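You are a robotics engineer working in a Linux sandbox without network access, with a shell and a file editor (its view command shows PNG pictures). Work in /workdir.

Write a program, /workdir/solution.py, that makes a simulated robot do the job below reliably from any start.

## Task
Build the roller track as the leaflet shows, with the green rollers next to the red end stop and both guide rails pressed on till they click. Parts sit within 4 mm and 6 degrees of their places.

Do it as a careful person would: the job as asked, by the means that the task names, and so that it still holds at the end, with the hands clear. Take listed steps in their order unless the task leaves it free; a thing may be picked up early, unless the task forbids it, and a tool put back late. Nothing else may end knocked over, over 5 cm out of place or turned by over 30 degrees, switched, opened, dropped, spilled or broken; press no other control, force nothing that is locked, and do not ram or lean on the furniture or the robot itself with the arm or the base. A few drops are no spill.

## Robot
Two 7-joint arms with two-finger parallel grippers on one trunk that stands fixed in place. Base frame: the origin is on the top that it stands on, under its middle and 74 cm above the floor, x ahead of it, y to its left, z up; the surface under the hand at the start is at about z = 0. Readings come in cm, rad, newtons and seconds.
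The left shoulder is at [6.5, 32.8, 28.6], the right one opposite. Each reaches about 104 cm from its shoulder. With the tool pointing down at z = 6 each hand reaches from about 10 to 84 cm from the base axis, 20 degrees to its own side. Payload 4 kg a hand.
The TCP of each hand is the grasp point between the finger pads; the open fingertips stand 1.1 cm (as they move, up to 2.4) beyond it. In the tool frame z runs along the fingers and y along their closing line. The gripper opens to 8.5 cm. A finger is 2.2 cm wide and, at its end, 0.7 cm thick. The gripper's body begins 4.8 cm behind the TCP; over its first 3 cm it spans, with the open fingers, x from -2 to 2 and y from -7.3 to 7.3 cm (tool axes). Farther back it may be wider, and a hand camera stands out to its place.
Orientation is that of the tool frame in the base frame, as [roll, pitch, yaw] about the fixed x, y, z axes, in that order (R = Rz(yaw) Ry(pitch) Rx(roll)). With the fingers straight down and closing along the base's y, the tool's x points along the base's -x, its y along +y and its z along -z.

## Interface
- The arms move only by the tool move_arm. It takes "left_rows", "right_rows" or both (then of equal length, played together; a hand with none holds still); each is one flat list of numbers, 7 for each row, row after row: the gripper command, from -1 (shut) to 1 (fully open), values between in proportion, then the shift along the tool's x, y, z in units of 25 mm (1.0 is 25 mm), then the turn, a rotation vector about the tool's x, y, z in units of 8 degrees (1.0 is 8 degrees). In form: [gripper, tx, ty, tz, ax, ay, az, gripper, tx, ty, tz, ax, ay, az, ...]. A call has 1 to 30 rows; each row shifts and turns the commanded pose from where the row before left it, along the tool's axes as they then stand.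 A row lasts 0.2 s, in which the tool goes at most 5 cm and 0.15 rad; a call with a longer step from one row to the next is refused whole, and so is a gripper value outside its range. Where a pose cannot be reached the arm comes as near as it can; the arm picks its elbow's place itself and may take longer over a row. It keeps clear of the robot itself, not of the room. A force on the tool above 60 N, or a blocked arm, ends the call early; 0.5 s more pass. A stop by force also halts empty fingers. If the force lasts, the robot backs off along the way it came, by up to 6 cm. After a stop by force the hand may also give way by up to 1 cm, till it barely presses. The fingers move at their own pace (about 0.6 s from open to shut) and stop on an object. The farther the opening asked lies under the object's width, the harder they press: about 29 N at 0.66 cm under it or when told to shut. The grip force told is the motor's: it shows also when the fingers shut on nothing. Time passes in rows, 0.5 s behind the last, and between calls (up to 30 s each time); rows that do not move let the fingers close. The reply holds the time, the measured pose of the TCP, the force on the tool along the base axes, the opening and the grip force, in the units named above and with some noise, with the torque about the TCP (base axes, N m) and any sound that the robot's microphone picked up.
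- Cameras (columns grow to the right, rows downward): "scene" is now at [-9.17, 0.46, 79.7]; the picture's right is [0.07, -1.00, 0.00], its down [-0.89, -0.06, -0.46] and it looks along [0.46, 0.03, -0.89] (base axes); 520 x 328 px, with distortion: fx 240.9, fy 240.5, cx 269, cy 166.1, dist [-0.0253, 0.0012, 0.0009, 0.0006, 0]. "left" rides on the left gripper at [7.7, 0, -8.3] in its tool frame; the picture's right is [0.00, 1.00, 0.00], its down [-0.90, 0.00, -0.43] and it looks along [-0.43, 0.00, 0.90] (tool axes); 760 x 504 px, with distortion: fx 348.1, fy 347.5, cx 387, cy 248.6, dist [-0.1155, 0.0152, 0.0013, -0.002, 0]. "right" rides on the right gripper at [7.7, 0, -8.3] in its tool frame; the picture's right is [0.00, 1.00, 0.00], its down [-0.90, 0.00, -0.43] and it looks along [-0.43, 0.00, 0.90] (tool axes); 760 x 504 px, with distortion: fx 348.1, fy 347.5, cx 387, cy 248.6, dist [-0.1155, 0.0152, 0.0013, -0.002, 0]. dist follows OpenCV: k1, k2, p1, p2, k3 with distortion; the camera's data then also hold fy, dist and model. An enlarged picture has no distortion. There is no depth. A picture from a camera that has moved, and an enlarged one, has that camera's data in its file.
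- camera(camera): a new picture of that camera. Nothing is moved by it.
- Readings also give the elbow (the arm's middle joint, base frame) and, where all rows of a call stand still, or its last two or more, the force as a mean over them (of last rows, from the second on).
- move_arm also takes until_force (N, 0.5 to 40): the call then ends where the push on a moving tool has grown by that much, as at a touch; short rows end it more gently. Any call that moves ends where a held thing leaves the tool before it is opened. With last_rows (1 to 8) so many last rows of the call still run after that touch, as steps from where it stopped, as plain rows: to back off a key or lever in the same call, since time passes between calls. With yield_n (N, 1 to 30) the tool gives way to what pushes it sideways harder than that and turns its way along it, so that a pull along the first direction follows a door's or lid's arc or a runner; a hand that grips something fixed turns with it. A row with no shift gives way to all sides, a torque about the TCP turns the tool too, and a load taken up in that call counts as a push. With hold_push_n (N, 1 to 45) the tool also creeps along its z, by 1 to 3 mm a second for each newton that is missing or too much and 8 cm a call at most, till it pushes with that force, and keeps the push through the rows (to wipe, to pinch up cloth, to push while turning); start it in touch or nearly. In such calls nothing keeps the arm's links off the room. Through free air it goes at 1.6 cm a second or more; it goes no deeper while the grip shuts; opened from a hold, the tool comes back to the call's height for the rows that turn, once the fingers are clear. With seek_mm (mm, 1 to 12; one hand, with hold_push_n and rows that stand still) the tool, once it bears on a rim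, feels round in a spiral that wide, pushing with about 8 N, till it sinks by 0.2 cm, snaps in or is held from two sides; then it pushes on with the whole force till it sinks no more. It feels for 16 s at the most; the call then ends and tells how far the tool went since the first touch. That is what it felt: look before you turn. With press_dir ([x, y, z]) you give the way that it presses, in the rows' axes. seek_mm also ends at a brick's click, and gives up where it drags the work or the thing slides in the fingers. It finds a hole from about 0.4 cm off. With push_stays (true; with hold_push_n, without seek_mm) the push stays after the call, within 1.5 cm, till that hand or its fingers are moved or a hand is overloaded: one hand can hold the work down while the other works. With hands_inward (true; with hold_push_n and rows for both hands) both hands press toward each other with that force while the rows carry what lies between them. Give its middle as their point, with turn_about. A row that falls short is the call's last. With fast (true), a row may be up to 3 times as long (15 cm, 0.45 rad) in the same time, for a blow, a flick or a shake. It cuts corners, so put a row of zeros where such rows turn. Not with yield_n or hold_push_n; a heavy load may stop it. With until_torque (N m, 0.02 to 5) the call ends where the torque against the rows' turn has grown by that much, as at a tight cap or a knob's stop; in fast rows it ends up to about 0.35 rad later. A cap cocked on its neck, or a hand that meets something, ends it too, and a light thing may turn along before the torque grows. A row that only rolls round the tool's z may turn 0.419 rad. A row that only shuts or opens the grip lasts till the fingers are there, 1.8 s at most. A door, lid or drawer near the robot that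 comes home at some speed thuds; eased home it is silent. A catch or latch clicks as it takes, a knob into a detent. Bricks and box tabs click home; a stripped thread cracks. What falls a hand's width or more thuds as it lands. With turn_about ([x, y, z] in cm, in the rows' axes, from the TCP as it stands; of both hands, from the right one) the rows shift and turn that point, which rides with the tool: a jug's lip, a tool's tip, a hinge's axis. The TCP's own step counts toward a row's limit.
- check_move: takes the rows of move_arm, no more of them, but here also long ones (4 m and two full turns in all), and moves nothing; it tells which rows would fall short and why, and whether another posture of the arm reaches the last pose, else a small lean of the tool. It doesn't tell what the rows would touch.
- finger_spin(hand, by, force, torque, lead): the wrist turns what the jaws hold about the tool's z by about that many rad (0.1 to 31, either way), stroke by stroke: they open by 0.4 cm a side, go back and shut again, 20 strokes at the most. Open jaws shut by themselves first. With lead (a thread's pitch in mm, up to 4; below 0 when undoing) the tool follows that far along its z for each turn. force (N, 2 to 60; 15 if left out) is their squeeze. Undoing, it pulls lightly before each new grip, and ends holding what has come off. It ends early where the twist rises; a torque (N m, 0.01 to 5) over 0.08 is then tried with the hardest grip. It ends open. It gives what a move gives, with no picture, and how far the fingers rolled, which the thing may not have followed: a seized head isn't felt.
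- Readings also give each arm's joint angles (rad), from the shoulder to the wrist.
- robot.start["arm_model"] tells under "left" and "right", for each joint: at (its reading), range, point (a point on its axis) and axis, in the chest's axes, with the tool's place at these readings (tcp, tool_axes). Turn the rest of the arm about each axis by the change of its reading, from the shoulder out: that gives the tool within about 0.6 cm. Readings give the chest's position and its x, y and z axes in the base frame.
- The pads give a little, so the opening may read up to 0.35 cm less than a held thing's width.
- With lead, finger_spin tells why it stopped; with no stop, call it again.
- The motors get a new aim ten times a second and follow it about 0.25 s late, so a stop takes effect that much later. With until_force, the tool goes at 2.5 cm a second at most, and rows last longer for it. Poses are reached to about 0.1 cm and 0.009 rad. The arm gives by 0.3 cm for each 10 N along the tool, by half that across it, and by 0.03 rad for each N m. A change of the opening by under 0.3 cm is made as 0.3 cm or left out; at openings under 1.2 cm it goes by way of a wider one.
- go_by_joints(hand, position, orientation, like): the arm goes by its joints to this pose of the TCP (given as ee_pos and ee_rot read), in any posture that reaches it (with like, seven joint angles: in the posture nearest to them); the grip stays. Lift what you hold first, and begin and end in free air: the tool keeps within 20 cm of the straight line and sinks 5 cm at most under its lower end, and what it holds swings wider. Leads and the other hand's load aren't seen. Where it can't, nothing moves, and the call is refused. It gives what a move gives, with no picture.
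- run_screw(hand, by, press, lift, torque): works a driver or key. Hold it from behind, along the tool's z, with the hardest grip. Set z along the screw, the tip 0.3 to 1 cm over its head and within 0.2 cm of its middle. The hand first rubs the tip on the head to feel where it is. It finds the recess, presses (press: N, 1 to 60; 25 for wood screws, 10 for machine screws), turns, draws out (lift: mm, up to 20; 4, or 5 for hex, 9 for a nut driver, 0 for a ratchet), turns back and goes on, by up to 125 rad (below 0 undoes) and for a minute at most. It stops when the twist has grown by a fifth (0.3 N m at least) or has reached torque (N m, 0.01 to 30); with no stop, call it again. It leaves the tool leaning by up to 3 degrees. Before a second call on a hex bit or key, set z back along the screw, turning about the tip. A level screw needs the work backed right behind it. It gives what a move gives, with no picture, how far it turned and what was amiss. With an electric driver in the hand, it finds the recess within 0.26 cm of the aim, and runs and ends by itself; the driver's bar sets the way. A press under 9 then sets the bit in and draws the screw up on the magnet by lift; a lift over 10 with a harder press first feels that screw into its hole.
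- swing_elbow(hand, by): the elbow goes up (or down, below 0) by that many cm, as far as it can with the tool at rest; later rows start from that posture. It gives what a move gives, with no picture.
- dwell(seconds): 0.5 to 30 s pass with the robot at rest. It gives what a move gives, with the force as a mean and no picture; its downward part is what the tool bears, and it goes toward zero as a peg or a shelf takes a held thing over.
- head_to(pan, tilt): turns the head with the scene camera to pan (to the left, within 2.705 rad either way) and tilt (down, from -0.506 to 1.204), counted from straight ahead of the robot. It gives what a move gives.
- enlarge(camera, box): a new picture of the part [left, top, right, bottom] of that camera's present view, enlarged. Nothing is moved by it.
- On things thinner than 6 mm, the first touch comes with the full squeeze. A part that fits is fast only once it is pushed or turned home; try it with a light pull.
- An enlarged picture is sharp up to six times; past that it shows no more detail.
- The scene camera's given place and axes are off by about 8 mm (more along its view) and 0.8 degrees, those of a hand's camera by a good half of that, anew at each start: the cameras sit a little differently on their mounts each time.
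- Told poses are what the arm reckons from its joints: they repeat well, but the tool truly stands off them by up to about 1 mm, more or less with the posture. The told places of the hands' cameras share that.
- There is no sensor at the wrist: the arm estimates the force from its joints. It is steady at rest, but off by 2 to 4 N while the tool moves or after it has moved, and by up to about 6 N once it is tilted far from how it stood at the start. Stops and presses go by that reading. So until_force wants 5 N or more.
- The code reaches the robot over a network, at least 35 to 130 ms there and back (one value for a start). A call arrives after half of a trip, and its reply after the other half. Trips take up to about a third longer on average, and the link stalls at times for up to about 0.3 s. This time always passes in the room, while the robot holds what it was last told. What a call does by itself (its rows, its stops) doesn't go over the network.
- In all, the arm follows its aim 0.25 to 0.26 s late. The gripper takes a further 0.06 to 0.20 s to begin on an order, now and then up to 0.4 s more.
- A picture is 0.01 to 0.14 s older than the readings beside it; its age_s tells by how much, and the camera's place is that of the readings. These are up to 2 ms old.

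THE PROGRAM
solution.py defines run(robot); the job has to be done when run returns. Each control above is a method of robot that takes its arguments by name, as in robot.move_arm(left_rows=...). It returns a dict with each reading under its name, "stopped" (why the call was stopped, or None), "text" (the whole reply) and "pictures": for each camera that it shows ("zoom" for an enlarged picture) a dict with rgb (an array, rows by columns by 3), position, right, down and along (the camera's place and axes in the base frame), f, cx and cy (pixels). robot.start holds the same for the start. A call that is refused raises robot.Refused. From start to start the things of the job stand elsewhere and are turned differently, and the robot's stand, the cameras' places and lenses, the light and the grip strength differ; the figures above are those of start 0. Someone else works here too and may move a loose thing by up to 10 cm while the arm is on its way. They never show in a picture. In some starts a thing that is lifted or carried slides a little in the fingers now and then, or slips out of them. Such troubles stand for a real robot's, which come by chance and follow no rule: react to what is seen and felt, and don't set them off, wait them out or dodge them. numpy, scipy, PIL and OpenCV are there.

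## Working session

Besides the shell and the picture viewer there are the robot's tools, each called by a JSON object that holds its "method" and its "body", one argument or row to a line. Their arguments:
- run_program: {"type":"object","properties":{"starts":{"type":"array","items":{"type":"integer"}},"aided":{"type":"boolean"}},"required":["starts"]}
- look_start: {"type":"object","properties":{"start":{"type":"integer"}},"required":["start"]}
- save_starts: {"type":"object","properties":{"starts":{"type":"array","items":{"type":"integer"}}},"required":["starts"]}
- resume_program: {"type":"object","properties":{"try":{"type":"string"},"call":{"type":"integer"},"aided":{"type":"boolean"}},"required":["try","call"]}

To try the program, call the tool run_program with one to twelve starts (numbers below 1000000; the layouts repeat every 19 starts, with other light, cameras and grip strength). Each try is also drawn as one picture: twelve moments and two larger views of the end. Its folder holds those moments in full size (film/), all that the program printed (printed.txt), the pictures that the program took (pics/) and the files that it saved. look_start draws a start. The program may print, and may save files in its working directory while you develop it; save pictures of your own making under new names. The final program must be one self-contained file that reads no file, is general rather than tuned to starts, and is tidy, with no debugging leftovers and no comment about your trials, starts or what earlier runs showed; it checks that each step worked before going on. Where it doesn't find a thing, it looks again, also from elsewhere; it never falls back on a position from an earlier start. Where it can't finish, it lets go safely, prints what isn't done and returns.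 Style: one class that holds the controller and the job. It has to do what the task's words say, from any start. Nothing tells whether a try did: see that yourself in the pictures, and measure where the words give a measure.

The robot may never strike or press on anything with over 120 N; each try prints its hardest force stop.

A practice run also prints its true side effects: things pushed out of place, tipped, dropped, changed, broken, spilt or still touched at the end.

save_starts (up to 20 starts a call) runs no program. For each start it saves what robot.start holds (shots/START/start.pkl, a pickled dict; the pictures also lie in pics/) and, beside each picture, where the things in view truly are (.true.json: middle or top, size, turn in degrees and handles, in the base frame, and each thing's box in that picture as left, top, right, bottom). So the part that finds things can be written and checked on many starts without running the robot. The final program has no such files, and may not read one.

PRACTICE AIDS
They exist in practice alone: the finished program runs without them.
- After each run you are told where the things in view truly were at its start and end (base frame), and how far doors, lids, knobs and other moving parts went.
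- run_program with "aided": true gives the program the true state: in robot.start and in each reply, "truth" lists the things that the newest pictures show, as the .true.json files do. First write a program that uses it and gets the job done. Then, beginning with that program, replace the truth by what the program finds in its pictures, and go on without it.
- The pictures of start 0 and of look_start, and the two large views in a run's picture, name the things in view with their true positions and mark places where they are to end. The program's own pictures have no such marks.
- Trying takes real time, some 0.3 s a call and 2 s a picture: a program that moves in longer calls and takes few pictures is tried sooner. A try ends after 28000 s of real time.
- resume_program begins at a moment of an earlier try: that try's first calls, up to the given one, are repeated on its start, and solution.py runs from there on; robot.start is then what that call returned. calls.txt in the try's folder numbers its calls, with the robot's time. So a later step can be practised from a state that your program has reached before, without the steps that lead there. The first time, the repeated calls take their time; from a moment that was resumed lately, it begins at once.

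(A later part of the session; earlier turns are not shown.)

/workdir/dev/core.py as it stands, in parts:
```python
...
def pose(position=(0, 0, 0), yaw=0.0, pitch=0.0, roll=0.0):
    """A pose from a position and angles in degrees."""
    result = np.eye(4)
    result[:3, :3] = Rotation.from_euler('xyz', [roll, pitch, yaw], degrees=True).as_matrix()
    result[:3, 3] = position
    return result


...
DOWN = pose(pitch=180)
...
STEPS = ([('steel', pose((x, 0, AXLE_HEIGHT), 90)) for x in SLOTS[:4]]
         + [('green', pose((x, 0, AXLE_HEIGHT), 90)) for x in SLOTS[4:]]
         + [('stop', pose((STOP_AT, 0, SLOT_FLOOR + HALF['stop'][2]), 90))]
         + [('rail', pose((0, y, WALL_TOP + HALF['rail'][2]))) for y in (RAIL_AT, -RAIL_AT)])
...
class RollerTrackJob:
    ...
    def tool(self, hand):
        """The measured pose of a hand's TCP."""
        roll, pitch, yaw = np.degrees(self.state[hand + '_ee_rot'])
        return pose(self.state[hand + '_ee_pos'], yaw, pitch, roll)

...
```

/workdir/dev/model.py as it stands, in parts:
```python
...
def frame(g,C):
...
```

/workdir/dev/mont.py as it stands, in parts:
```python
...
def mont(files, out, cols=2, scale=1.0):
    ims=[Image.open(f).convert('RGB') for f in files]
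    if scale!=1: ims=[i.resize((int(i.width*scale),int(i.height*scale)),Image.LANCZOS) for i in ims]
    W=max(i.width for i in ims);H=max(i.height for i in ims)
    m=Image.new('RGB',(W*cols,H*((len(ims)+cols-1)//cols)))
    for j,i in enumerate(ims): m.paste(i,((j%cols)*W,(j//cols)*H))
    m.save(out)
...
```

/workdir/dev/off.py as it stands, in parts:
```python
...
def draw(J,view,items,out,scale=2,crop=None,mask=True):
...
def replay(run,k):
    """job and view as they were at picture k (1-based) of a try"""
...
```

```bash
cd /workdir; sed -n 420,1100p dev/core.py
```

```text
            self.lift(hand, 28)
            self.call('swing_elbow', hand=hand, by=25)
            bearing = -SIDE[hand] * posture(hand, self.aim[hand])[0]
            self.swing_to(hand, pose(self.aim[hand][:3, 3], bearing + 60 * SIDE[hand]) @ DOWN)

    def park(self, hand):
        if hand not in self.parked:
            self.lift(hand, TRANSIT + 3)
            self.travel(hand, pose((40, 44 * SIDE[hand], 26), 90 * SIDE[hand]) @ DOWN)
            self.parked.add(hand)

    def visit(self, hand, target):
        """Takes an empty hand over everything to target, with the other hand out of the way."""
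        self.park(HANDS[1 - HANDS.index(hand)])
        self.parked.discard(hand)
        self.lift(hand, TRANSIT)
        self.travel(hand, raised(target, max(TRANSIT - target[2, 3], 0)))
        if target[2, 3] < TRANSIT and self.move(hand, target, step=1.0, until_force=TOUCH + 3):
            raise RuntimeError(f'something is in the way of the {hand} hand')

    # ------------------------------------------------------------------ vision

    @staticmethod
    def camera_pose(picture):
        result = pose(picture['position'])
        axes = np.array([picture['right'], picture['down'], picture['along']], float).T
        result[:3, :3] = Rotation.from_matrix(axes).as_matrix()
        return result

    def make_view(self, picture, camera):
        image = cv2.GaussianBlur(picture['rgb'].astype(np.float32), (0, 0), 0.7)
        view = SimpleNamespace(
            camera=camera, image=image, colour=colour_maps(image), field=edge_field(image),
            pose=self.camera_pose(picture), dist=np.array(picture.get('dist', np.zeros(5))),
            focal=np.array([picture['f'], picture.get('fy', picture['f'])]),
            centre=np.array([picture['cx'], picture['cy']]) - 0.5,
            clear=np.zeros(image.shape[:2], np.float32))
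        view.clear[4:-4, 4:-4] = 1
        if camera in HANDS:
            view.tool = view.pose @ inv(self.told_mount[camera])
            view.pose = view.tool @ self.mount[camera]
            for hull in gripper_hulls(self.state[camera + '_opening']):
                corners = project(view, carry(inv(self.mount[camera]), hull))
                cv2.fillConvexPoly(view.clear, cv2.convexHull(np.round(corners).astype(np.int32)), 0)
        return view

    def look(self, camera):
        return self.make_view(self.robot.camera(camera=camera)['pictures'][camera], camera)

    @staticmethod
    def detect(view, kind, height, around=(38, 0), span=(34, 66), least=0.36):
        """Rough poses of the parts of a kind that lie with their middle at a height, best first."""
        cell = 0.3
        xs, ys = (np.arange(mid - reach, mid + reach, cell) for mid, reach in zip(around, span))
        plane = np.stack(np.broadcast_arrays(xs[:, None], ys[None], height), -1)
        pixels = project(view, carry(inv(view.pose), plane))
        plan = sample((view.colour[kind] - 0.5) * view.clear, pixels)
        length, width = HALF[kind][:2]
        ticks = np.arange(-int((length + 4) / cell), int((length + 4) / cell) + 1) * cell
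        best, best_yaw = np.full(plan.shape, -1.0), np.zeros(plan.shape)
        for yaw in np.arange(0, 180, 2.0 if length > 10 else 5.0):
            cos, sin = np.cos(np.radians(yaw)), np.sin(np.radians(yaw))
            u = np.abs(ticks[:, None] * cos + ticks[None] * sin) - length
            v = np.abs(ticks[None] * cos - ticks[:, None] * sin) - width
            outside = np.maximum(u, v)
            body, rim = outside < 0, (outside > 0.7) & (outside < 1.7)
            if kind == 'frame':
                body &= (u > -2.4) | (v > -1.4)
                rim = (outside > 1.5) & (outside < 3) | (u < -4) & (v < -3) & (v > -4.5)
            kernel = (body / body.sum() - rim / rim.sum()).astype(np.float32)
            score = cv2.filter2D(plan, -1, kernel, borderType=cv2.BORDER_CONSTANT)
            best_yaw[score > best] = yaw
            best = np.maximum(best, score)
        found = []
        while best.max() > least and len(found) < 8:
            i, j = np.unravel_index(best.argmax(), best.shape)
            found.append(pose((xs[i], ys[j], height), best_yaw[i, j]))
            nearby = np.abs(carry(inv(found[-1]), plane))
            best[(nearby[..., 0] < length + 3) & (nearby[..., 1] < width + 1.5)] = -1
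        return found

    @staticmethod
    def visible_edges(view, kind, local, covers):
        """The edges in sight of a part at the pose local in the camera's axes, with their normals."""
        edges = edges_of(kind, inv(local)[:3, 3])
        points = carry(local, edges[:, :3])
        pixels = project(view, points)
        along = project(view, carry(local, edges[:, :3] + 0.02 * edges[:, 3:])) - pixels
        length = norm(along, axis=1)
        seen = (points[:, 2] > 1) & (length > 0.02) & (sample(view.clear, pixels[None])[0] > 0.99)
        for other, place in covers:
            into = inv(place) @ view.pose
            seen &= ~hidden(into[:3, 3], carry(into, points), solids(other) * 1.03)
        return edges[seen], (along[seen] / length[seen, None])[:, ::-1] * [1, -1]

    def scan(self, view, kind, place, ranges, covers=(), pivot=(0, 0, 0)):
        """The pose near place whose edges match best; ranges maps a twist axis to (reach, step)."""
        place = place @ pose(pivot)
        local = inv(view.pose) @ place
        edges, normals = self.visible_edges(view, kind, local @ inv(pose(pivot)), covers)
        if len(edges) >= 10:
            axes = [np.arange(-round(reach / step), round(reach / step) + 1) * step
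                    for reach, step in (ranges.get(axis, (0, 1)) for axis in range(6))]
            grid = np.array(list(itertools.product(*axes)), float)
            turned = (edges[:, :3] - pivot) @ Rotation.from_rotvec(grid[:, 3:]).as_matrix().transpose(0, 2, 1)
            pixels = project(view, carry(local, turned + grid[:, None, :3]).astype(np.float32))
            doubled = np.stack([normals[:, 0] ** 2 - normals[:, 1] ** 2, 2 * normals.prod(1)], 1)
            score = (sample(view.field * view.clear[..., None], pixels) * doubled).sum((1, 2))
            place = place @ twist(grid[score.argmax()])
        return place @ inv(pose(pivot))

    def adjust(self, terms, spread, radii):
        """Fits unknowns of a given prior spread to the edges in the pictures.

        A term is (view, kind, covers, a function from the unknowns to the part's pose in the
        camera's axes). Gives the unknowns and the share of the edges that match at the end:
        that of the lengthwise or that of the crosswise edges, whichever is less.
        """
        values, prior, share = np.zeros(len(spread)), 1 / np.square(spread), 0.0
        for radius in radii:
            matches, hits, lengthwise = [], [], []
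            for view, kind, covers, local in terms:
                edges, normals = self.visible_edges(view, kind, local(values), covers)
                if len(edges) < 10:
                    continue
                points = edges[:, :3]
                pixels = project(view, carry(local(values), points))
                shift, strength = find_edges(view.image, pixels, normals, radius)
                matches.append((view, local, points, pixels + shift[:, None] * normals,
                                normals * ramp(strength, 2, 8)[:, None]))
                hits += list((np.abs(shift) < 1.2) & (strength > 3.5))
                lengthwise += list(np.abs(edges[:, 3]) > 0.999)
            if not matches:
                return values, 0.0

            def misses(trial):
                return np.concatenate([((project(view, carry(local(trial), points)) - targets) * weights).sum(1)
                                       for view, local, points, targets, weights in matches])

            for _ in range(2):
                error = misses(values)
                slopes = np.array([(misses(values + step) - error) / 1e-5 for step in 1e-5 * np.eye(len(values))])
                weighted = slopes / (1 + (3 * error / radius) ** 2)
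                values = values - np.linalg.solve(weighted @ slopes.T + np.diag(prior),
                                                  weighted @ error + prior * values)
            groups = (np.array(lengthwise), ~np.array(lengthwise))
            share = min(np.sum(hits & group) / max(group.sum(), 14) for group in groups)
        return values, share

    def fit(self, view, kind, place, spread, covers=(), radii=(4, 3, 2, 1.5)):
        """A part's pose refined on its edges, and the share of them that match."""
        local = inv(view.pose) @ place
        values, share = self.adjust([(view, kind, covers, lambda x: local @ twist(x))], spread, radii)
        return place @ twist(values), share

    @staticmethod
    def colour_share(view, kind, place):
        """How much of a part's middle line has the part's colour, of what is in sight."""
        points = np.outer(np.linspace(-0.9, 0.9, 30), (HALF[kind][0], 0, 0))
        top = carry(place, points) + [0, 0, 0.7 * np.abs(place[2, :3]) @ HALF[kind]]
        pixels = project(view, carry(inv(view.pose), top))[None]
        clear = sample(view.clear, pixels)
        return (sample(view.colour[kind], pixels) * clear).sum() / max(clear.sum(), 6)

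    def covers(self, hand, frame=False):
        """The fitted parts, and the frame if asked, as things that can hide an edge."""
        things = [(kind, self.frame[hand] @ seat) for kind, seat in self.fitted.values()]
        return things + [('frame', self.frame[hand])] * frame

    def convincing(self, view, kind, place, share):
        return share > 0.55 and self.colour_share(view, kind, place) > 0.5

    # ------------------------------------------------------------------ finding things

    def find_frame(self):
        """The frame's rough pose, from the head's camera."""
        view = self.make_view(self.robot.start['pictures']['scene'], 'scene')
        for pan, tilt in ((0, 1.05), (0.5, 1.0), (-0.5, 1.0), (0, 0.7), (None, None)):
            found = self.detect(view, 'frame', BOARD_THICKNESS + SLOT_FLOOR)
            if found:
                return raised(found[0], -SLOT_FLOOR)
            if pan is not None:
                for hand in HANDS:
                    self.park(hand)
                self.call('head_to', pan=pan, tilt=tilt)
                view = self.look('scene')
        raise RuntimeError('the frame is not to be seen')

    def calibrate(self, hand, rough):
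        """Measures the frame, and how the hand's camera sits on its mount, from several sides."""
        views, frame = [], None
        bearing = -SIDE[hand] * posture(hand, pose(rough[:3, 3]) @ DOWN)[0]
        for turn, height in ((70, 21), (70, 14), (160, 14), (250, 14), (250, 21)):
            self.visit(hand, pose(rough[:3, 3] + [0, 0, height], bearing + SIDE[hand] * turn) @ DOWN)
            views.append(self.look(hand))
            if frame is None:
                frame = self.glimpse_frame(views[-1], rough)
        if frame is None:
            raise RuntimeError(f'the {hand} camera does not find the frame')
        fits = []
        for guess in (frame, frame @ ABOUT_FACE):
            terms = [(view, 'frame', (), lambda x, mount=view.tool @ self.told_mount[hand], guess=guess:
                      inv(mount @ twist(x[:6])) @ guess @ twist(x[6:])) for view in views]
            values, share = self.adjust(terms, (0.4, 0.4, 0.6, 0.01, 0.01, 0.01, 1, 1, 0.01, 0.002, 0.002, 0.03),
                                        (14, 12, 8, 5, 3, 2, 1.5))
            fits.append((share, self.told_mount[hand] @ twist(values[:6]), guess @ twist(values[6:])))
        share, self.mount[hand], self.frame[hand] = max(fits, key=lambda fit: fit[0])
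        if share < 0.55:
            raise RuntimeError(f'the {hand} camera does not measure the frame well')

    def glimpse_frame(self, view, rough):
        """The level frame near its rough pose in one picture, or None."""
        for place in self.detect(view, 'frame', rough[2, 3] + SLOT_FLOOR, rough[:2, 3], (10, 10), least=0.1)[:1]:
            place = self.scan(view, 'frame', raised(place, -SLOT_FLOOR),
                              {0: (2.7, 0.3), 1: (1.8, 0.2), 2: (0.8, 0.8), 5: (0.07, 0.0175)})
            place, share = self.fit(view, 'frame', place, (1, 1, 1, 0.03, 0.03, 0.1), radii=(8, 6, 4, 3, 2))
            if share > 0.55:
                return pose((*place[:2, 3], rough[2, 3]), heading(place))
        return None

    def trace(self, view, kind, place, reach=1.0):
        """A part that lies level near place, and whether it is truly there."""
        covers = self.covers(view.camera, frame=True)
        place = self.scan(view, kind, place, {0: (1.6 * reach, 0.15), 1: (reach, 0.12), 5: (0.06 * reach, 0.012)},
                          covers)
        place, share = self.fit(view, kind, place, (1, 1, 0.05, 0.003, 0.003, 0.1), covers)
        return place, self.convincing(view, kind, place, share)

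    def survey(self, view):
        """Adds the loose parts that a hand's picture shows to those that are known."""
        frame = self.frame[view.camera]
        for kind in {kind for step, (kind, _) in enumerate(STEPS) if step not in self.fitted}:
            for rough in self.detect(view, kind, frame[2, 3] + HALF[kind][2], view.tool[:2, 3], (22, 22)):
                place, there = self.trace(view, kind, rough, 1.5)
                inside = np.abs(carry(inv(frame), place[:3, 3])[:2]) < np.add(HALF['frame'][:2], 0.5)
                if there and not inside.all():
                    self.forget(place)
                    self.loose.append((kind, place))

    def forget(self, place):
        self.loose = [(kind, other) for kind, other in self.loose if norm(other[:3, 3] - place[:3, 3]) > 1.2]

    def lacking(self, kind):
        """How many more parts of a kind the track needs than are known to lie about."""
        needed = sum(other == kind and step not in self.fitted for step, (other, _) in enumerate(STEPS))
        return needed - sum(other == kind for other, _ in self.loose)

    def survey_at(self, x, y):
        hand = 'left' if y > self.frame['left'][1, 3] - 5 else 'right'
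        self.visit(hand, pose((np.clip(x, 24, 40), np.clip(y, -45, 42), 21), 90 * SIDE[hand]) @ DOWN)
        self.survey(self.look(hand))

    def search(self, wanted):
        """Looks for loose parts where the head's camera suggests them, then all over the work place."""
        for hand in HANDS:
            self.park(hand)
        view, frame = self.look('scene'), self.frame['left']
        for kind in NAME:
            for hint in self.detect(view, kind, frame[2, 3] + HALF[kind][2])[:max(self.lacking(kind), 0) + 2]:
                on_frame = (np.abs(carry(inv(frame), hint[:3, 3])[:2]) < np.add(HALF['frame'][:2], 2)).all()
                known = any(other == kind and norm(place[:3, 3] - hint[:3, 3]) < 4.5 for other, place in self.loose)
                if self.lacking(kind) > 0 and not on_frame and not known:
                    self.survey_at(*hint[:2, 3])
        for x, y in itertools.product((36, 24), (42, 24, 6, -12, -30, -45)):
            if any(kind == wanted for kind, _ in self.loose):
                return
            self.survey_at(x, y)
        raise LookupError(f'no loose {NAME[wanted]} is to be found')

    # ------------------------------------------------------------------ handling parts

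    def crowding(self, hand, kind, place, tool, opening):
        """How much of the open fingers would be in the way of the other things."""
        tip, inner = fingertip(opening), opening / 2
        points = carry(tool, np.array([(x, side * (inner + thickness), tip - back) for x in (-1.2, 0, 1.2)
                                       for side in (-1, 1) for back, outer in ((0, 0.85), (1.2, 1.2), (2.5, 1.8))
                                       for thickness in (0, outer)]))
        blocked = np.zeros(len(points), bool)
        for other, where in self.loose + self.covers(hand, frame=True):
            local = carry(inv(where), points)
            if norm(where[:3, 3] - place[:3, 3]) < 1.2:
                continue
            if other in ROLLERS:
                radius = np.where(np.abs(local[:, 0]) < HALF[other][0], HALF[other][1], AXLE_RADIUS)
                blocked |= (np.abs(local[:, 0]) < AXLE_END) & (norm(local[:, 1:], axis=1) < radius)
            else:
                boxes = solids(other)[:, None]
                blocked |= ((local > boxes[:, :, 0]) & (local < boxes[:, :, 1])).all(2).any(0)
        return blocked.sum()

    def plan(self, kind, seat):
        """The easiest way to bring a part to a seat."""
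        if not any(other == kind for other, _ in self.loose):
            self.search(kind)
        alongs, above, leans = GRIP[kind]
        ways = []
        for place in (place @ turn for other, place in self.loose if other == kind for turn in EITHER_WAY):
            for hand, along, lean, play in itertools.product(HANDS, alongs, leans, (1.4, 0.6)):
                grip = pose((along, 0, above), pitch=lean) @ DOWN
                opening = 2 * HALF[kind][1] + play
                crowding = self.crowding(hand, kind, place, place @ grip, opening)
                cost = (strain(hand, place @ grip) + 4 * leans.index(lean) + 3 * alongs.index(along) - 2 * play
                        + 25 * (crowding > 0) + crowding + 3 * (hand in self.parked)
                        + 12 * (SIDE[hand] * (place[1, 3] - self.frame[hand][1, 3]) < 0))
                for turn in EITHER_WAY:
                    goal = self.frame[hand] @ seat @ turn
                    ways.append(SimpleNamespace(
                        hand=hand, kind=kind, place=place, grip=grip, opening=opening, seat=seat @ turn,
                        cost=cost + strain(hand, goal @ grip) + abs(wrap(heading(goal) - heading(place))) / 45))
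        way = min(ways, key=lambda way: way.cost)
        if way.cost > 95:
            self.loose = [(other, place) for other, place in self.loose if other != kind]
            raise RuntimeError(f'the {NAME[kind]} lies out of reach')
        return way

    def still_there(self, hand, kind, place, reach):
        """The pose of the part that the hand is about to take."""
        view = self.look(hand)
        seen, there = self.trace(view, kind, place, reach)
        if not there:
            self.lift(hand, TRANSIT + 6)
            self.survey(self.look(hand))
            raise RuntimeError(f'the {NAME[kind]} is not where it was')
        return seen

    def take(self, way):
        """Picks up a part as planned."""
        hand, kind, place, grip = way.hand, way.kind, way.place, way.grip
        self.forget(place)
        self.visit(hand, raised(place @ grip, 7.5))
        self.set_opening(hand, way.opening)
        place = self.still_there(hand, kind, place, 1.0)
        self.settle(hand, raised(place @ grip, 7.5))
        touched = self.lower(hand, 7.5, step=0.5)
        place = self.still_there(hand, kind, place, 0.5)
        if touched or norm((inv(self.tool(hand)) @ place @ grip)[:3, 3]) > 0.5:
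            self.loose.append((kind, place))
            raise RuntimeError(f'the fingers do not get round the {NAME[kind]}')
        self.set_opening(hand, 0.0)
        self.held = SimpleNamespace(hand=hand, kind=kind, place=inv(self.tool(hand)) @ place, origin=place)
        self.check_grip()

    def check_grip(self):
        held = self.held
        if abs(self.state[held.hand + '_opening'] - 2 * HALF[held.kind][1] + 0.1) > 0.35:
            self.held = None
            raise RuntimeError(f'the {NAME[held.kind]} is not in the fingers')

    def measure_held(self):
        """Measures how the part sits in the fingers and where the frame stands, in one picture."""
        self.check_grip()
        held = self.held
        view = self.look(held.hand)
        place = self.scan(view, held.kind, view.tool @ held.place, {0: (2.0, 0.1), 2: (1.0, 0.2), 4: (0.21, 0.0175)},
                          pivot=inv(held.place)[:3, 3])
        place, share = self.fit(view, held.kind, place, (2, 0.1, 2, 0.005, 0.5, 0.01))
        if not self.convincing(view, held.kind, place, share):
            raise RuntimeError(f'it is not clear how the {NAME[held.kind]} sits in the fingers')
        held.place = inv(view.tool) @ place
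        self.refit_frame(view, [(held.kind, place)])

    def refit_frame(self, view, covers=()):
        frame, share = self.fit(view, 'frame', self.frame[view.camera], (0.3, 0.3, 0.05, 0.001, 0.001, 0.01),
                                self.covers(view.camera) + list(covers), radii=(5, 3, 2, 1.5))
        if share > 0.4:
            self.frame[view.camera] = frame

    def misfit(self, hand, kind, place, seat):
        """How far the ends of a part lie beside and above their places."""
        ends = np.outer((-1, 1), (HOLE_AT.get(kind, AXLE_END), 0, 0))
        offsets = carry(place, ends) - carry(self.frame[hand] @ seat, ends)
        return norm(offsets[:, :2], axis=1).max(), offsets[:, 2].max()

    def insert(self, seat):
        """Carries the held part over its seat and lowers it in."""
        held = self.held
        hand, kind = held.hand, held.kind
        hover = ENTRY[kind] + 0.7

        def over_seat(height):
            return raised(self.frame[hand] @ seat, height) @ inv(held.place)

        clear = max(hover + 1.5, 6.5 * ('stop' in [other for other, _ in self.loose]) + 1.2 + HALF[kind][2] - seat[2, 3],
                    4.0 if kind == 'rail' else 0)
        self.lift(hand, over_seat(clear)[2, 3])
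        self.check_grip()
        self.travel(hand, over_seat(clear))
        self.measure_held()
        for shift in ((0, 0), (0, 0), (0.12, 0), (-0.12, 0), (0, 0.12), (0, -0.12)):
            for _ in range(4):
                target = over_seat(hover)
                self.settle(hand, pose((*shift, 0)) @ target, held.place[:3, 3])
                self.measure_held()
                if self.misfit(hand, kind, raised(target @ held.place, -hover), seat)[0] < 0.08:
                    break
            self.lower(hand, hover + 0.6, step=0.25)
            self.measure_held()
            beside, above = self.misfit(hand, kind, self.tool(hand) @ held.place, seat)
            if beside < 0.4 and above < 0.7:
                return
            self.lift(hand, over_seat(hover)[2, 3])
        raise RuntimeError(f'the {NAME[kind]} does not go into its seat')

    def let_go(self):
        held, self.held = self.held, None
        self.set_opening(held.hand, 2 * HALF[held.kind][1] + 0.7)
        self.lift(held.hand, TRANSIT)

    def is_seated(self, view, kind, seat):
        """Whether a picture shows a part of the kind in a seat."""
        hand = view.camera
        covers = [(other, place) for other, place in self.covers(hand)
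                  if norm(place[:3, 3] - (self.frame[hand] @ seat)[:3, 3]) > 0.1]
        place, share = self.fit(view, kind, self.frame[hand] @ seat, (0.3, 0.3, 0.2, 0.005, 0.02, 0.02), covers)
        beside, above = self.misfit(hand, kind, place, seat)
        return self.convincing(view, kind, place, share) and beside < 0.4 and above < 0.6

    def put_back(self):
        """Sets the held part down where it was taken from."""
        held = self.held
        down = held.origin @ inv(held.place)
        self.lift(held.hand, TRANSIT)
        self.travel(held.hand, raised(down, TRANSIT - down[2, 3]))
        self.lower(held.hand, TRANSIT - down[2, 3] + 0.5)
        self.let_go()
        self.loose.append((held.kind, held.origin))

    # ------------------------------------------------------------------ the job

    def fit_part(self, step):
        kind, seat = STEPS[step]
        way = self.plan(kind, seat)
        self.take(way)
        self.insert(way.seat)
        self.let_go()
        if not self.is_seated(self.look(way.hand), kind, seat):
            raise RuntimeError(f'the {NAME[kind]} is not in its seat')
        self.fitted[step] = (kind, seat)

    def press_rail(self, step):
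        """Presses on a rail's middle with shut fingers till it clicks."""
        tips = pose((0, 0, HALF['rail'][2] + fingertip(0))) @ DOWN
        _, hand, top = min(((strain(hand, top) + 5 * (hand in self.parked), hand, top) for hand in HANDS
                            for top in (self.frame[hand] @ STEPS[step][1] @ turn @ tips for turn in EITHER_WAY)),
                           key=lambda way: way[0])
        self.visit(hand, raised(top, 5))
        self.set_opening(hand, 0.0)
        for depth in (1.8, 2.3):
            self.settle(hand, raised(top, 1.5))
            self.heard.clear()
            self.lower(hand, 2.0, step=0.25)
            if self.tool(hand)[2, 3] > top[2, 3] + 0.5:
                del self.fitted[step]
                raise RuntimeError('the guide rail stands on a pin')
            self.move(hand, raised(self.aim[hand], -depth), step=0.25, rest=4)
            self.lift(hand, top[2, 3] + 1.5)
            if any('snap' in sound or 'click' in sound for sound in self.heard):
                self.clicked.add(step)
                self.lift(hand, TRANSIT)
                return
        raise RuntimeError('the guide rail does not click')

    def recover(self):
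        """Empties the fingers and gets the hands clear of the work."""
        if self.held:
            try:
                self.check_grip()
                self.put_back()
            except (RuntimeError, self.robot.Refused) as problem:
                print(problem)
                if self.held:
                    self.let_go()
        for hand in HANDS:
            if self.opening[hand] == 0 and self.state[hand + '_opening'] > 0.3:
                self.set_opening(hand, min(self.state[hand + '_opening'] + 0.8, FULL_OPENING))
            self.lift(hand, TRANSIT)

    def attempt(self, action, *arguments, tries=6):
        """Does something, and tries it anew after a setback."""
        for _ in range(tries):
            try:
                return action(*arguments)
            except (RuntimeError, self.robot.Refused) as problem:
                print('Setback:', problem)
                self.recover()
        raise LookupError('it has been tried too often')

    def do_step(self, step):
        if step not in self.fitted:
            self.fit_part(step)
        if STEPS[step][0] == 'rail':
            self.press_rail(step)

    def inspect(self):
        """Looks the track over and forgets the parts that are not in their seats."""
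        hand = 'right'
        self.visit(hand, self.frame[hand] @ pose((0, 0, 21), -90) @ DOWN)
        self.set_opening(hand, FULL_OPENING)
        view = self.look(hand)
        self.refit_frame(view)
        self.fitted = {step: part for step, part in self.fitted.items() if self.is_seated(view, *part)}

    def run(self):
        try:
            self.raise_elbows()
            rough = self.attempt(self.find_frame, tries=2)
            for hand in HANDS:
                self.attempt(self.calibrate, hand, rough, tries=3)
            for step in range(len(STEPS)):
                self.attempt(self.do_step, step)
            self.attempt(self.inspect, tries=2)
        except (LookupError, RuntimeError, self.robot.Refused) as problem:
            print('Stopping:', problem)
        for hand in HANDS:
            self.park(hand)
        missing = [f'{NAME[kind]} of step {step + 1}' for step, (kind, _) in enumerate(STEPS)
                   if step not in self.fitted or kind == 'rail' and step not in self.clicked]
        print('Not done: ' + ', '.join(missing) if missing else 'The roller track is built.')


def run(robot):
    RollerTrackJob(robot).run()
```

```bash
cd /workdir; cat dev/wrap.py; cat dev/off.py; cat dev/mont.py
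```

```text
# ---- practice logging ----
import pickle as _pk, time as _tm, traceback as _tb
def _show(p):
    return '(%.2f %.2f %.2f | %.1f %.1f %.1f)' % (*p[:3,3], *Rotation.from_matrix(p[:3,:3]).as_euler('xyz',degrees=True))
class _Dev(RollerTrackJob):
    n=0; pics=0; log=[]
    def call(self, control, **a):
        super().call(control, **a); self.n+=1
        st=self.state; h=a.get('hand') or ('left' if 'left_rows' in a else 'right')
        extra=[l[:200] for l in st['text'].split('\n') if not l.startswith(('time','left_','right_','chest','head pan','left joints','right joints','truth'))]
        extra=[('TOUCH' if 'changed by as much' in l else l) for l in extra]
        if extra or control!='move_arm' or 'until_force' in a or VERBOSE:
            print(f'  [{self.n}] t={st["time"]} {control} {h} {_show(self.tool(h)@DOWN)} F{st[h+"_contact_force"]} o={st[h+"_opening"]} g={st[h+"_grip_force"]} j={np.degrees(st[h+"_joint angles"]).astype(int).tolist()}',*extra)
        self.maxelb=max(getattr(self,'maxelb',0),st['left_elbow'][1] if self.n>3 else 0)
    def look(self, camera):
        v=super().look(camera); self.n+=1; self.pics+=1
        self.log.append(dict(n=self.n,camera=camera,state={k:x for k,x in self.state.items() if k!='pictures'},mount=dict(self.mount),told=self.told_mount,frame=dict(self.frame),fitted=dict(self.fitted),held=None if self.held is None else dict(vars(self.held)),loose=list(self.loose)))
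        print(f'  [{self.n}] PIC {self.pics} {camera}', _show(v.tool@DOWN) if camera in HANDS else '')
        return v
    def convincing(self, view, kind, place, share):
        r=super().convincing(view, kind, place, share)
        if share>0.3 or not self.quiet: print(f'      {kind} {_show(place)} share {share:.2f} col {self.colour_share(view,kind,place):.2f} {"ok" if r else "NO"}')
        return r
    quiet=False
    def survey(self,*a,**k):
        self.quiet=True
        try: return super().survey(*a,**k)
        finally: self.quiet=False; print('    loose',[(k,_show(p)) for k,p in self.loose])
    def calibrate(self,hand,rough):
        super().calibrate(hand,rough); print('CAL',hand,_show(inv(self.told_mount[hand])@self.mount[hand]),_show(self.frame[hand]))
    def measure_held(self,*a,**k):
        r=super().measure_held(*a,**k); print('      inhand',_show(inv(self.held.place)@DOWN),'frame',_show(self.frame[self.held.hand])); return r
    def misfit(self,*a):
        r=super().misfit(*a); print('      misfit %.2f %.2f'%r); return r
    def do_step(self,step):
        print('STEP',step,STEPS[step][0],'t',self.state['time']); return super().do_step(step)
    def take(self,w):
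        print('  take',w.hand,w.kind,_show(w.place),'grip',_show(w.grip@DOWN),'open',w.opening,'cost',round(w.cost,1)); return super().take(w)
VERBOSE=False
def run(robot):
    j=_Dev(robot); t0=_tm.process_time()
    try: j.run()
    except Exception: _tb.print_exc(); print(_tb.format_exc())
    _pk.dump(j.log,open('log.pkl','wb'))
    print('calls',j.n,'pics',j.pics,'t',j.state['time'],'cpu',round(_tm.process_time()-t0),'maxelb',j.maxelb)
from core import *
import pickle,json,time
class Rb: pass
def job(start):
    r=Rb(); r.start=pickle.load(open(f'/workdir/shots/{start}/start.pkl','rb')); return RollerTrackJob(r)
def load(J,path,hand):
    pic=pickle.load(open(path,'rb'))
    if 'st' in pic: J.state=pic['st']
    return J.make_view(pic,hand)
def draw(J,view,items,out,scale=2,crop=None,mask=True):
    im=cv2.resize(np.clip(view.image,0,255).astype(np.uint8),None,fx=scale,fy=scale,interpolation=cv2.INTER_CUBIC)
    if mask:
        cs,_=cv2.findContours((view.clear>0).astype(np.uint8),cv2.RETR_LIST,cv2.CHAIN_APPROX_SIMPLE)
        cv2.drawContours(im,[(c*scale).astype(np.int32) for c in cs],-1,(0,255,255),1)
    for it in items:
        kind,place=it[:2]; covers=it[2] if len(it)>2 else ()
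        local=inv(view.pose)@place
        pts,n=J.visible_edges(view,kind,local,covers)
        px=(project(view,carry(local,pts[:,:3]))+0.5)*scale-0.5
        for p in px: cv2.circle(im,(int(round(p[0]*8)),int(round(p[1]*8))),10,(255,0,255),-1,cv2.LINE_AA,3)
    if crop: im=im[crop[1]*scale:crop[3]*scale,crop[0]*scale:crop[2]*scale]
    cv2.imwrite(out,im[...,::-1])
def show(p):
    return np.round(p[:3,3],3),np.round(Rotation.from_matrix(p[:3,:3]).as_euler('xyz',degrees=True),2)
import glob,os
from types import SimpleNamespace
from PIL import Image
def replay(run,k):
    """job and view as they were at picture k (1-based) of a try"""
    run=glob.glob(f'/workdir/runs/{run}*')[0]
    L=pickle.load(open(run+'/log.pkl','rb'))[k-1]
    files=[f for f in sorted(glob.glob(run+'/pics/*.json')) if not os.path.basename(f).startswith('000') and 'true' not in f]
    f=files[k-1]; pic=json.load(open(f)); pic['rgb']=np.array(Image.open(f[:-5]+'.png').convert('RGB'))
    J=job(0); J.state=L['state']; J.mount=L['mount']; J.told_mount=L['told']; J.frame=L['frame']; J.fitted=L['fitted']; J.loose=L['loose']
    J.held=SimpleNamespace(**L['held']) if L['held'] else None
    return J,J.make_view(pic,L['camera'])
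import sys
from PIL import Image
def mont(files, out, cols=2, scale=1.0):
    ims=[Image.open(f).convert('RGB') for f in files]
    if scale!=1: ims=[i.resize((int(i.width*scale),int(i.height*scale)),Image.LANCZOS) for i in ims]
    W=max(i.width for i in ims);H=max(i.height for i in ims)
    m=Image.new('RGB',(W*cols,H*((len(ims)+cols-1)//cols)))
    for j,i in enumerate(ims): m.paste(i,((j%cols)*W,(j//cols)*H))
    m.save(out)
if __name__=='__main__':
    mont(sys.argv[4:],sys.argv[1],int(sys.argv[2]),float(sys.argv[3]))
```

```bash
cd /workdir; ls runs/010_start0 runs/010_start0/pics | head -40; grep -v go_by_joints runs/010_start0/printed.txt | cut -c1-190 | sed -n 1,175p
```

```text
runs/010_start0:
calls.txt
film
film.png
log.pkl
pics
printed.txt
solution.py

runs/010_start0/pics:
000_left.json
000_left.png
000_right.json
000_right.png
000_scene.json
000_scene.png
012_left.json
012_left.png
015_left.json
015_left.png
018_left.json
018_left.png
021_left.json
021_left.png
023_left.json
023_left.png
033_right.json
033_right.png
035_right.json
035_right.png
038_right.json
038_right.png
041_right.json
041_right.png
043_right.json
043_right.png
050_scene.json
050_scene.png
052_left.json
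052_left.png
  [1] t=2.0 swing_elbow left (36.29 28.28 35.11 | 0.0 -0.1 -0.0) F[0.5, 0.6, -0.9] o=8.52 g=0.0 j=[95, -11, 74, 100, 11, 82, 157] left hand out of reach, approached as far as the arm can: ro
  [3] t=7.5 swing_elbow right (37.65 0.85 37.13 | -0.0 0.0 -0.1) F[-0.1, 0.0, 0.0] o=8.52 g=0.0 j=[48, 20, 2, 69, 0, 90, 133] right hand out of reach, approached as far as the arm can: row 1
  [10] PIC 1 left (31.27 13.46 22.11 | 0.1 0.2 32.1)
  [12] PIC 2 left (31.30 13.48 15.14 | -0.0 0.3 32.2)
  [14] PIC 3 left (31.30 13.38 15.17 | 0.4 -0.0 122.0)
  [16] PIC 4 left (31.39 13.42 15.14 | 0.2 -0.0 -148.1)
  [18] PIC 5 left (31.39 13.38 22.19 | 0.2 0.0 -148.1)
CAL left (-0.01 0.12 -0.37 | -0.3 -0.2 -0.0) (32.49 14.90 1.20 | -0.0 -0.0 0.1)
  [25] PIC 6 right (31.37 13.54 22.12 | -0.2 0.2 -8.3)
  [27] PIC 7 right (31.34 13.49 15.20 | -0.1 0.2 -8.4)
  [29] PIC 8 right (31.31 13.36 15.20 | 0.0 -0.0 -98.3)
  [31] PIC 9 right (31.16 13.47 15.16 | 0.3 -0.1 171.8)
  [33] PIC 10 right (31.18 13.46 22.26 | -0.0 0.0 171.8)
CAL right (0.01 -0.30 -0.77 | -0.2 -0.2 -0.2) (32.42 14.99 1.20 | 0.0 0.0 0.2)
STEP 0 steel t 65.9
  [38] PIC 11 scene 
  [40] PIC 12 left (39.96 33.44 20.97 | 0.0 -0.1 89.9)
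      stop (26.52 34.86 3.67 | -0.0 -0.0 90.0) share 0.99 col 1.00 ok
      green (38.55 34.98 2.60 | 0.0 0.0 89.9) share 0.87 col 1.00 ok
      steel (44.55 34.97 2.61 | -0.0 -0.0 90.1) share 0.83 col 1.00 ok
      steel (32.54 34.95 2.60 | 0.0 -0.0 90.1) share 0.81 col 1.00 ok
      steel (51.67 23.73 2.60 | 0.0 0.0 90.0) share 0.42 col 1.00 NO
      steel (55.21 43.90 2.60 | 0.0 0.0 -0.6) share 0.33 col 1.00 NO
    loose [('stop', '(26.52 34.86 3.67 | -0.0 -0.0 90.0)'), ('green', '(38.55 34.98 2.60 | 0.0 0.0 89.9)'), ('steel', '(44.55 34.97 2.61 | -0.0 -0.0 90.1)'), ('steel', '(32.54 34.95 2.60 | 0
  [45] PIC 13 right (39.95 -5.44 20.97 | 0.1 -0.2 -90.1)
      rail (33.43 -14.52 2.30 | 0.0 0.0 0.2) share 1.00 col 0.97 ok
      rail (33.45 -18.93 2.31 | 0.0 -0.0 -179.8) share 1.00 col 0.60 ok
      steel (50.40 -9.70 2.60 | 0.0 0.0 90.1) share 0.39 col 1.00 NO
      steel (50.37 -0.57 2.60 | -0.0 0.0 89.9) share 0.34 col 1.00 NO
      steel (50.41 -21.81 2.60 | -0.0 0.0 89.2) share 0.41 col 0.96 NO
      steel (53.69 -16.02 2.60 | -0.0 0.0 150.4) share 0.38 col 0.92 NO
      steel (58.02 -3.22 2.60 | -0.0 0.0 90.1) share 0.44 col 0.46 NO
      steel (52.49 3.64 2.60 | -0.0 -0.0 131.6) share 0.37 col 0.96 NO
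    loose [('stop', '(26.52 34.86 3.67 | -0.0 -0.0 90.0)'), ('green', '(38.55 34.98 2.60 | 0.0 0.0 89.9)'), ('steel', '(44.55 34.97 2.61 | -0.0 -0.0 90.1)'), ('steel', '(32.54 34.95 2.60 | 0
  [48] PIC 14 right (39.94 -30.69 21.00 | 0.1 -0.0 -90.1)
      rail (33.35 -18.92 2.30 | -0.0 0.0 0.2) share 0.91 col 1.00 ok
      green (38.41 -29.56 2.62 | -0.0 0.0 90.1) share 0.79 col 1.00 ok
      steel (44.40 -29.59 2.62 | 0.0 0.0 90.1) share 0.77 col 1.00 ok
      steel (32.40 -29.63 2.62 | 0.0 0.0 90.2) share 0.65 col 1.00 ok
    loose [('stop', '(26.52 34.86 3.67 | -0.0 -0.0 90.0)'), ('green', '(38.55 34.98 2.60 | 0.0 0.0 89.9)'), ('steel', '(44.55 34.97 2.61 | -0.0 -0.0 90.1)'), ('steel', '(32.54 34.95 2.60 | 0
  take right steel (44.40 -29.59 2.62 | -0.0 -0.0 -89.9) grip (0.00 0.00 1.50 | 0.0 -0.0 0.0) open 4.199999999999999 cost -0.6
  [50] t=104.2 move_arm right (44.36 -29.57 11.60 | 0.1 -0.1 -90.1) F[0.3, -1.7, 1.6] o=8.52 g=0.1 j=[5, 25, 0, 114, 0, 40, 85]
  [52] PIC 15 right (44.36 -29.65 11.62 | 0.1 -0.1 -90.1)
      steel (44.43 -29.58 2.59 | 0.0 0.0 -89.9) share 0.92 col 1.00 ok
  [54] t=110.2 move_arm right (44.40 -29.61 4.09 | 0.1 -0.1 -90.1) F[1.8, -0.4, 1.9] o=4.15 g=0.0 j=[4, 35, 0, 117, 0, 26, 84]
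  [55] PIC 16 right (44.38 -29.69 4.11 | 0.0 -0.1 -90.1)
      steel (44.44 -29.59 2.60 | -0.0 0.1 -89.9) share 0.94 col 0.97 ok
  [62] PIC 17 right (21.52 14.85 11.81 | 0.1 -0.1 -90.1)
      steel (21.47 15.03 10.39 | -0.1 1.1 -89.8) share 0.84 col 1.00 ok
      inhand (0.15 0.04 1.43 | 0.2 -1.2 -0.3) frame (32.45 15.03 1.20 | 0.0 0.0 0.2)
  [64] PIC 18 right (21.58 14.82 9.35 | 0.1 -1.3 -90.1)
      steel (21.54 14.91 7.84 | -0.1 -0.7 -89.9) share 0.94 col 1.00 ok
      inhand (0.11 0.04 1.50 | 0.2 -0.6 -0.3) frame (32.46 15.08 1.22 | 0.0 0.0 0.1)
      misfit 0.11 -0.02
  [66] PIC 19 right (21.53 14.86 9.36 | 0.0 -0.8 -90.1)
      steel (21.48 15.11 8.08 | -0.2 1.5 -89.9) share 0.63 col 1.00 ok
      inhand (0.21 0.04 1.28 | 0.2 -2.3 -0.3) frame (32.44 15.07 1.22 | 0.0 0.0 0.1)
      misfit 0.16 0.44
  [68] PIC 20 right (21.59 14.72 9.22 | 0.2 -2.1 -90.2)
      steel (21.55 14.80 7.71 | -0.0 -1.5 -89.9) share 0.94 col 1.00 ok
      inhand (0.11 0.04 1.50 | 0.2 -0.6 -0.3) frame (32.45 15.04 1.19 | 0.0 0.1 0.1)
      misfit 0.12 0.02
  [70] PIC 21 right (21.56 14.74 9.33 | 0.0 -0.6 -90.1)
      steel (21.51 15.01 8.07 | -0.2 1.8 -89.9) share 0.63 col 1.00 ok
      inhand (0.22 0.04 1.27 | 0.2 -2.4 -0.2) frame (32.46 15.04 1.22 | 0.0 0.1 0.1)
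      misfit 0.15 0.45
  [71] t=127.9 move_arm right (21.55 14.94 6.18 | 0.1 -0.4 -90.1) F[-1.5, -1.8, 2.8] o=2.71 g=28.8 j=[70, 42, -2, 92, 2, 44, 15] TOUCH
  [72] PIC 22 right (21.51 14.86 6.19 | 0.0 -0.4 -90.1)
      steel (21.46 14.97 4.67 | -0.2 0.3 -89.9) share 1.00 col 1.00 ok
      inhand (0.10 0.04 1.52 | 0.2 -0.7 -0.2) frame (32.42 15.06 1.20 | 0.0 0.0 0.1)
      misfit 0.02 0.11
  [75] PIC 23 right (21.56 14.82 15.02 | 0.1 -0.4 -90.1)
      misfit 0.20 0.12
      steel (21.36 14.97 4.57 | 0.1 1.0 90.3) share 0.66 col 1.00 ok
STEP 1 steel t 130.8
  take right steel (32.40 -29.63 2.62 | -0.0 -0.0 -89.8) grip (0.00 0.00 1.50 | 0.0 -0.0 0.0) open 4.199999999999999 cost 5.2
  [79] t=139.4 move_arm right (32.35 -29.61 11.66 | 0.0 -0.1 -89.9) F[0.9, -0.5, 0.6] o=3.43 g=0.0 j=[6, 13, -1, 134, 0, 31, 82]
  [81] PIC 24 right (32.37 -29.69 11.66 | -0.0 -0.1 -89.9)
      steel (32.44 -29.59 2.59 | 0.0 0.0 -89.9) share 0.79 col 1.00 ok
  [83] t=145.2 move_arm right (32.48 -29.60 4.11 | 0.0 -0.1 -89.9) F[1.5, -1.5, 0.0] o=4.15 g=0.1 j=[6, 28, 0, 139, 2, 12, 80]
  [84] PIC 25 right (32.42 -29.69 4.13 | -0.1 -0.2 -89.9)
      steel (32.42 -29.60 2.60 | 0.0 0.1 -89.8) share 1.00 col 0.98 ok
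  [90] PIC 26 right (25.93 14.96 11.83 | -0.1 -0.2 -89.9)
      steel (25.88 15.21 10.58 | -0.2 2.3 -89.8) share 0.63 col 1.00 ok
      inhand (0.20 0.04 1.26 | 0.1 -2.4 -0.1) frame (32.41 14.99 1.22 | 0.0 0.1 0.3)
  [92] PIC 27 right (25.92 14.64 9.18 | 0.0 -2.4 -89.9)
      steel (25.87 14.70 7.69 | -0.1 -1.6 -89.8) share 0.86 col 1.00 ok
      inhand (0.10 0.04 1.48 | 0.1 -0.8 -0.1) frame (32.40 14.93 1.19 | 0.0 0.1 0.3)
      misfit 0.09 0.02
  [94] PIC 28 right (25.88 14.72 9.35 | -0.1 -1.0 -89.9)
      steel (25.83 14.98 8.13 | -0.2 1.7 -89.8) share 0.54 col 1.00 NO
Setback: it is not clear how the steel roller sits in the fingers
  [99] t=170.1 move_arm right (32.47 -29.81 4.17 | -0.1 -0.7 -89.9) F[0.7, -2.8, -1.0] o=2.71 g=29.0 j=[7, 27, 0, 139, 3, 13, 79] TOUCH
STEP 1 steel t 172.2
  take right steel (32.42 -29.60 2.60 | 0.0 0.1 -89.8) grip (0.00 0.00 1.50 | 0.0 -0.0 0.0) open 4.199999999999999 cost 5.2
  [103] t=175.7 move_arm right (32.39 -29.61 11.53 | -0.2 0.1 -89.9) F[0.9, -2.2, 0.9] o=3.43 g=0.0 j=[4, 14, -3, 134, 1, 31, 81]
  [105] PIC 29 right (32.38 -29.71 11.66 | -0.3 0.1 -89.9)
      steel (32.38 -29.84 2.58 | 0.0 0.1 -89.8) share 0.75 col 1.00 ok
  [107] t=181.4 move_arm right (32.35 -29.83 4.11 | -0.3 0.1 -89.9) F[2.1, -1.9, -0.3] o=4.15 g=0.1 j=[5, 28, 0, 139, 0, 13, 82]
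  [108] PIC 30 right (32.34 -29.92 4.13 | -0.3 0.1 -89.8)
      steel (32.41 -29.83 2.59 | 0.0 0.2 -89.7) share 0.98 col 0.98 ok
  [114] PIC 31 right (25.84 14.87 11.82 | -0.1 0.1 -89.8)
      steel (25.80 15.15 10.60 | 0.0 2.7 -89.7) share 0.60 col 1.00 ok
      inhand (0.22 0.05 1.23 | -0.1 -2.7 -0.1) frame (32.42 14.99 1.27 | 0.0 0.1 0.3)
  [116] PIC 32 right (25.91 14.59 9.15 | -0.3 -2.7 -89.8)
      steel (25.86 14.63 7.66 | -0.3 -2.0 -89.7) share 0.89 col 1.00 ok
      inhand (0.09 0.04 1.49 | -0.1 -0.6 -0.1) frame (32.42 14.97 1.22 | 0.1 0.1 0.3)
      misfit 0.17 0.04
  [118] PIC 33 right (25.88 14.75 9.45 | 0.0 -0.6 -89.9)
      steel (25.83 15.02 8.25 | 0.1 2.1 -89.7) share 0.54 col 1.00 NO
Setback: it is not clear how the steel roller sits in the fingers
  [123] t=206.5 move_arm right (32.47 -29.97 4.12 | 0.1 -0.3 -89.9) F[1.4, -2.6, -0.2] o=2.71 g=28.3 j=[6, 28, 0, 139, 3, 12, 80] TOUCH
STEP 1 steel t 208.7
  take right steel (32.41 -29.83 2.59 | 0.0 0.2 -89.7) grip (0.00 0.00 1.50 | 0.0 -0.0 0.0) open 4.199999999999999 cost 5.3
  [127] t=212.0 move_arm right (32.39 -29.79 11.60 | -0.2 0.1 -89.8) F[0.2, -1.6, 1.1] o=3.43 g=0.2 j=[5, 14, 0, 134, 0, 31, 83]
  [129] PIC 34 right (32.38 -29.88 11.61 | -0.3 0.1 -89.8)
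      steel (32.38 -30.02 2.58 | 0.0 0.2 -89.7) share 0.75 col 1.00 ok
  [131] t=217.6 move_arm right (32.38 -29.98 4.06 | -0.2 0.1 -89.8) F[0.9, -2.1, 0.5] o=4.15 g=0.1 j=[5, 28, 0, 139, 0, 12, 83]
  [132] PIC 35 right (32.38 -30.07 4.06 | -0.3 0.1 -89.8)
      steel (32.41 -30.01 2.60 | 0.0 0.3 -89.7) share 0.96 col 0.98 ok
  [138] PIC 36 right (25.86 14.87 11.75 | -0.3 0.1 -89.8)
      steel (25.80 15.08 10.52 | -0.2 2.0 -89.9) share 0.69 col 1.00 ok
      inhand (0.16 0.05 1.24 | -0.1 -2.0 0.1) frame (32.43 14.97 1.22 | 0.1 0.1 0.3)
  [140] PIC 37 right (25.92 14.63 9.15 | -0.3 -2.0 -89.4)
      steel (25.86 14.79 7.91 | -0.2 -0.0 -89.6) share 0.67 col 1.00 ok
      inhand (0.16 0.05 1.24 | -0.1 -1.9 0.1) frame (32.41 14.97 1.22 | 0.0 0.1 0.2)
      misfit 0.03 -0.01
  [141] t=231.7 move_arm right (25.92 14.81 6.09 | -0.2 -1.2 -89.6) F[0.7, -0.3, 3.5] o=2.76 g=29.1 j=[66, 44, 0, 88, 1, 48, 22] TOUCH
  [142] PIC 38 right (25.91 14.74 6.09 | -0.3 -1.3 -89.6)
      steel (25.86 14.78 4.65 | -0.2 0.5 -89.7) share 0.97 col 1.00 ok
      inhand (0.03 0.05 1.44 | -0.1 -1.8 0.1) frame (32.44 14.99 1.20 | 0.0 0.1 0.3)
      misfit 0.11 0.14
  [145] PIC 39 right (25.90 14.72 14.98 | -0.3 -1.8 -89.6)
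      misfit 0.10 0.07
      steel (25.83 14.89 4.59 | 0.1 0.4 90.3) share 0.50 col 1.00 NO
Setback: the steel roller is not in its seat
STEP 1 steel t 234.2
  take left steel (44.55 34.97 2.61 | -0.0 -0.0 90.1) grip (0.00 0.00 1.50 | 0.0 -0.0 0.0) open 4.199999999999999 cost 8.5
  [152] t=247.0 move_arm left (44.54 34.97 11.59 | -0.1 -0.0 90.0) F[1.4, -0.3, 0.2] o=8.52 g=0.0 j=[-4, 25, -1, 114, 0, 40, 92]
  [154] PIC 40 left (44.51 34.91 11.59 | 0.0 -0.1 90.0)
      steel (44.53 34.97 2.60 | -0.0 0.0 90.1) share 0.76 col 1.00 ok
  [156] t=252.8 move_arm left (44.53 34.99 4.03 | -0.1 -0.0 90.0) F[-0.4, -0.3, -0.3] o=4.2 g=0.1 j=[-4, 35, -1, 117, 1, 26, 91]
  [157] PIC 41 left (44.51 34.89 4.02 | 0.1 -0.1 90.0)
      steel (44.54 34.95 2.61 | -0.0 0.1 90.1) share 0.98 col 1.00 ok
  [162] PIC 42 left (25.86 14.81 11.72 | 0.1 -0.1 89.9)
      steel (25.89 14.87 10.29 | 0.1 0.3 90.0) share 0.94 col 0.99 ok
      inhand (-0.07 0.03 1.42 | -0.1 -0.4 -0.1) frame (32.49 14.85 1.20 | 0.0 -0.0 0.3)
  [164] PIC 43 left (25.91 14.64 9.28 | 0.1 -0.5 90.0)
      steel (25.94 14.71 7.86 | 0.2 -0.1 90.1) share 0.91 col 0.98 ok
      inhand (-0.07 0.03 1.42 | -0.1 -0.4 -0.1) frame (32.52 14.81 1.23 | -0.0 -0.0 0.3)
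      misfit 0.05 -0.02
  [165] t=261.9 move_arm left (25.97 14.72 8.88 | -0.1 -0.3 90.0) F[0.5, 0.0, 1.2] o=2.71 g=29.0 j=[41, 19, -1, 135, 1, 25, 45] TOUCH
  [166] PIC 44 left (25.92 14.63 8.82 | 0.1 -0.2 90.0)
      steel (25.95 14.60 7.58 | 0.2 1.7 90.0) share 0.73 col 0.98 ok
      inhand (-0.00 0.03 1.24 | -0.1 -1.9 -0.1) frame (32.49 14.82 1.20 | -0.0 -0.0 0.3)
      misfit 0.14 3.27
  [169] PIC 45 left (25.90 14.72 9.02 | 0.2 -1.9 90.5)
      steel (25.93 14.77 7.68 | 0.2 -0.7 90.5) share 0.84 col 0.98 ok
      inhand (-0.04 0.03 1.34 | -0.1 -1.1 -0.0) frame (32.52 14.82 1.21 | -0.0 -0.0 0.3)
      misfit 0.06 -0.01
  [170] t=265.5 move_arm left (25.91 14.78 8.84 | -0.1 -1.6 90.6) F[1.1, 1.0, -0.5] o=2.71 g=29.5 j=[43, 19, 0, 135, 2, 26, 43] TOUCH
  [171] PIC 46 left (25.90 14.70 8.84 | 0.0 -1.6 90.6)
      steel (25.93 14.80 7.42 | 0.1 -0.0 90.7) share 0.97 col 0.96 ok
      inhand (-0.10 0.03 1.41 | -0.1 -1.6 -0.1) frame (32.51 14.83 1.22 | -0.0 -0.0 0.3)
      misfit 0.12 2.84
  [177] PIC 47 left (26.08 14.64 9.25 | -0.0 -1.4 90.2)
      steel (26.10 14.71 7.88 | 0.1 0.5 90.3) share 0.88 col 0.97 ok
      inhand (-0.08 0.03 1.37 | -0.1 -2.0 -0.1) frame (32.51 14.80 1.22 | -0.0 -0.0 0.3)
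      misfit 0.01 0.09
  [178] t=271.3 move_arm left (26.11 14.74 8.86 | -0.2 -1.4 90.3) F[2.0, 0.3, 0.2] o=2.71 g=29.1 j=[42, 19, 0, 134, 2, 26, 43] TOUCH
  [179] PIC 48 left (26.07 14.65 8.84 | -0.0 -1.4 90.2)
      steel (26.10 14.74 7.42 | 0.1 0.3 90.3) share 0.97 col 0.98 ok
      inhand (-0.10 0.03 1.41 | -0.1 -1.7 -0.1) frame (32.49 14.82 1.22 | -0.1 -0.0 0.3)
      misfit 0.22 2.89
  [182] PIC 49 left (25.76 14.65 9.24 | -0.0 -1.4 90.2)
```

```bash
cd /workdir/dev; cat > t6.py <<'E'
from off import *
import sys
outs=[]
for k in (19,39):
    J,v=replay('010',k)
    if J.held:
        true=v.tool@inv(pose((0.11,0.04,1.5),-0.3,-0.6,0.2)@DOWN)
        items=[('steel',true)]
    else:
        items=[('steel',J.frame['right']@STEPS[1][1])]
    draw(J,v,items,f'/tmp/a{k}.png',2,crop=(130,80,640,440))
    outs.append(f'/tmp/a{k}.png')
from mont import mont
mont(outs,'/workdir/pics/m1.png',2,0.9)
E
OMP_NUM_THREADS=1 python3 t6.py
```

```text
(no output)
```

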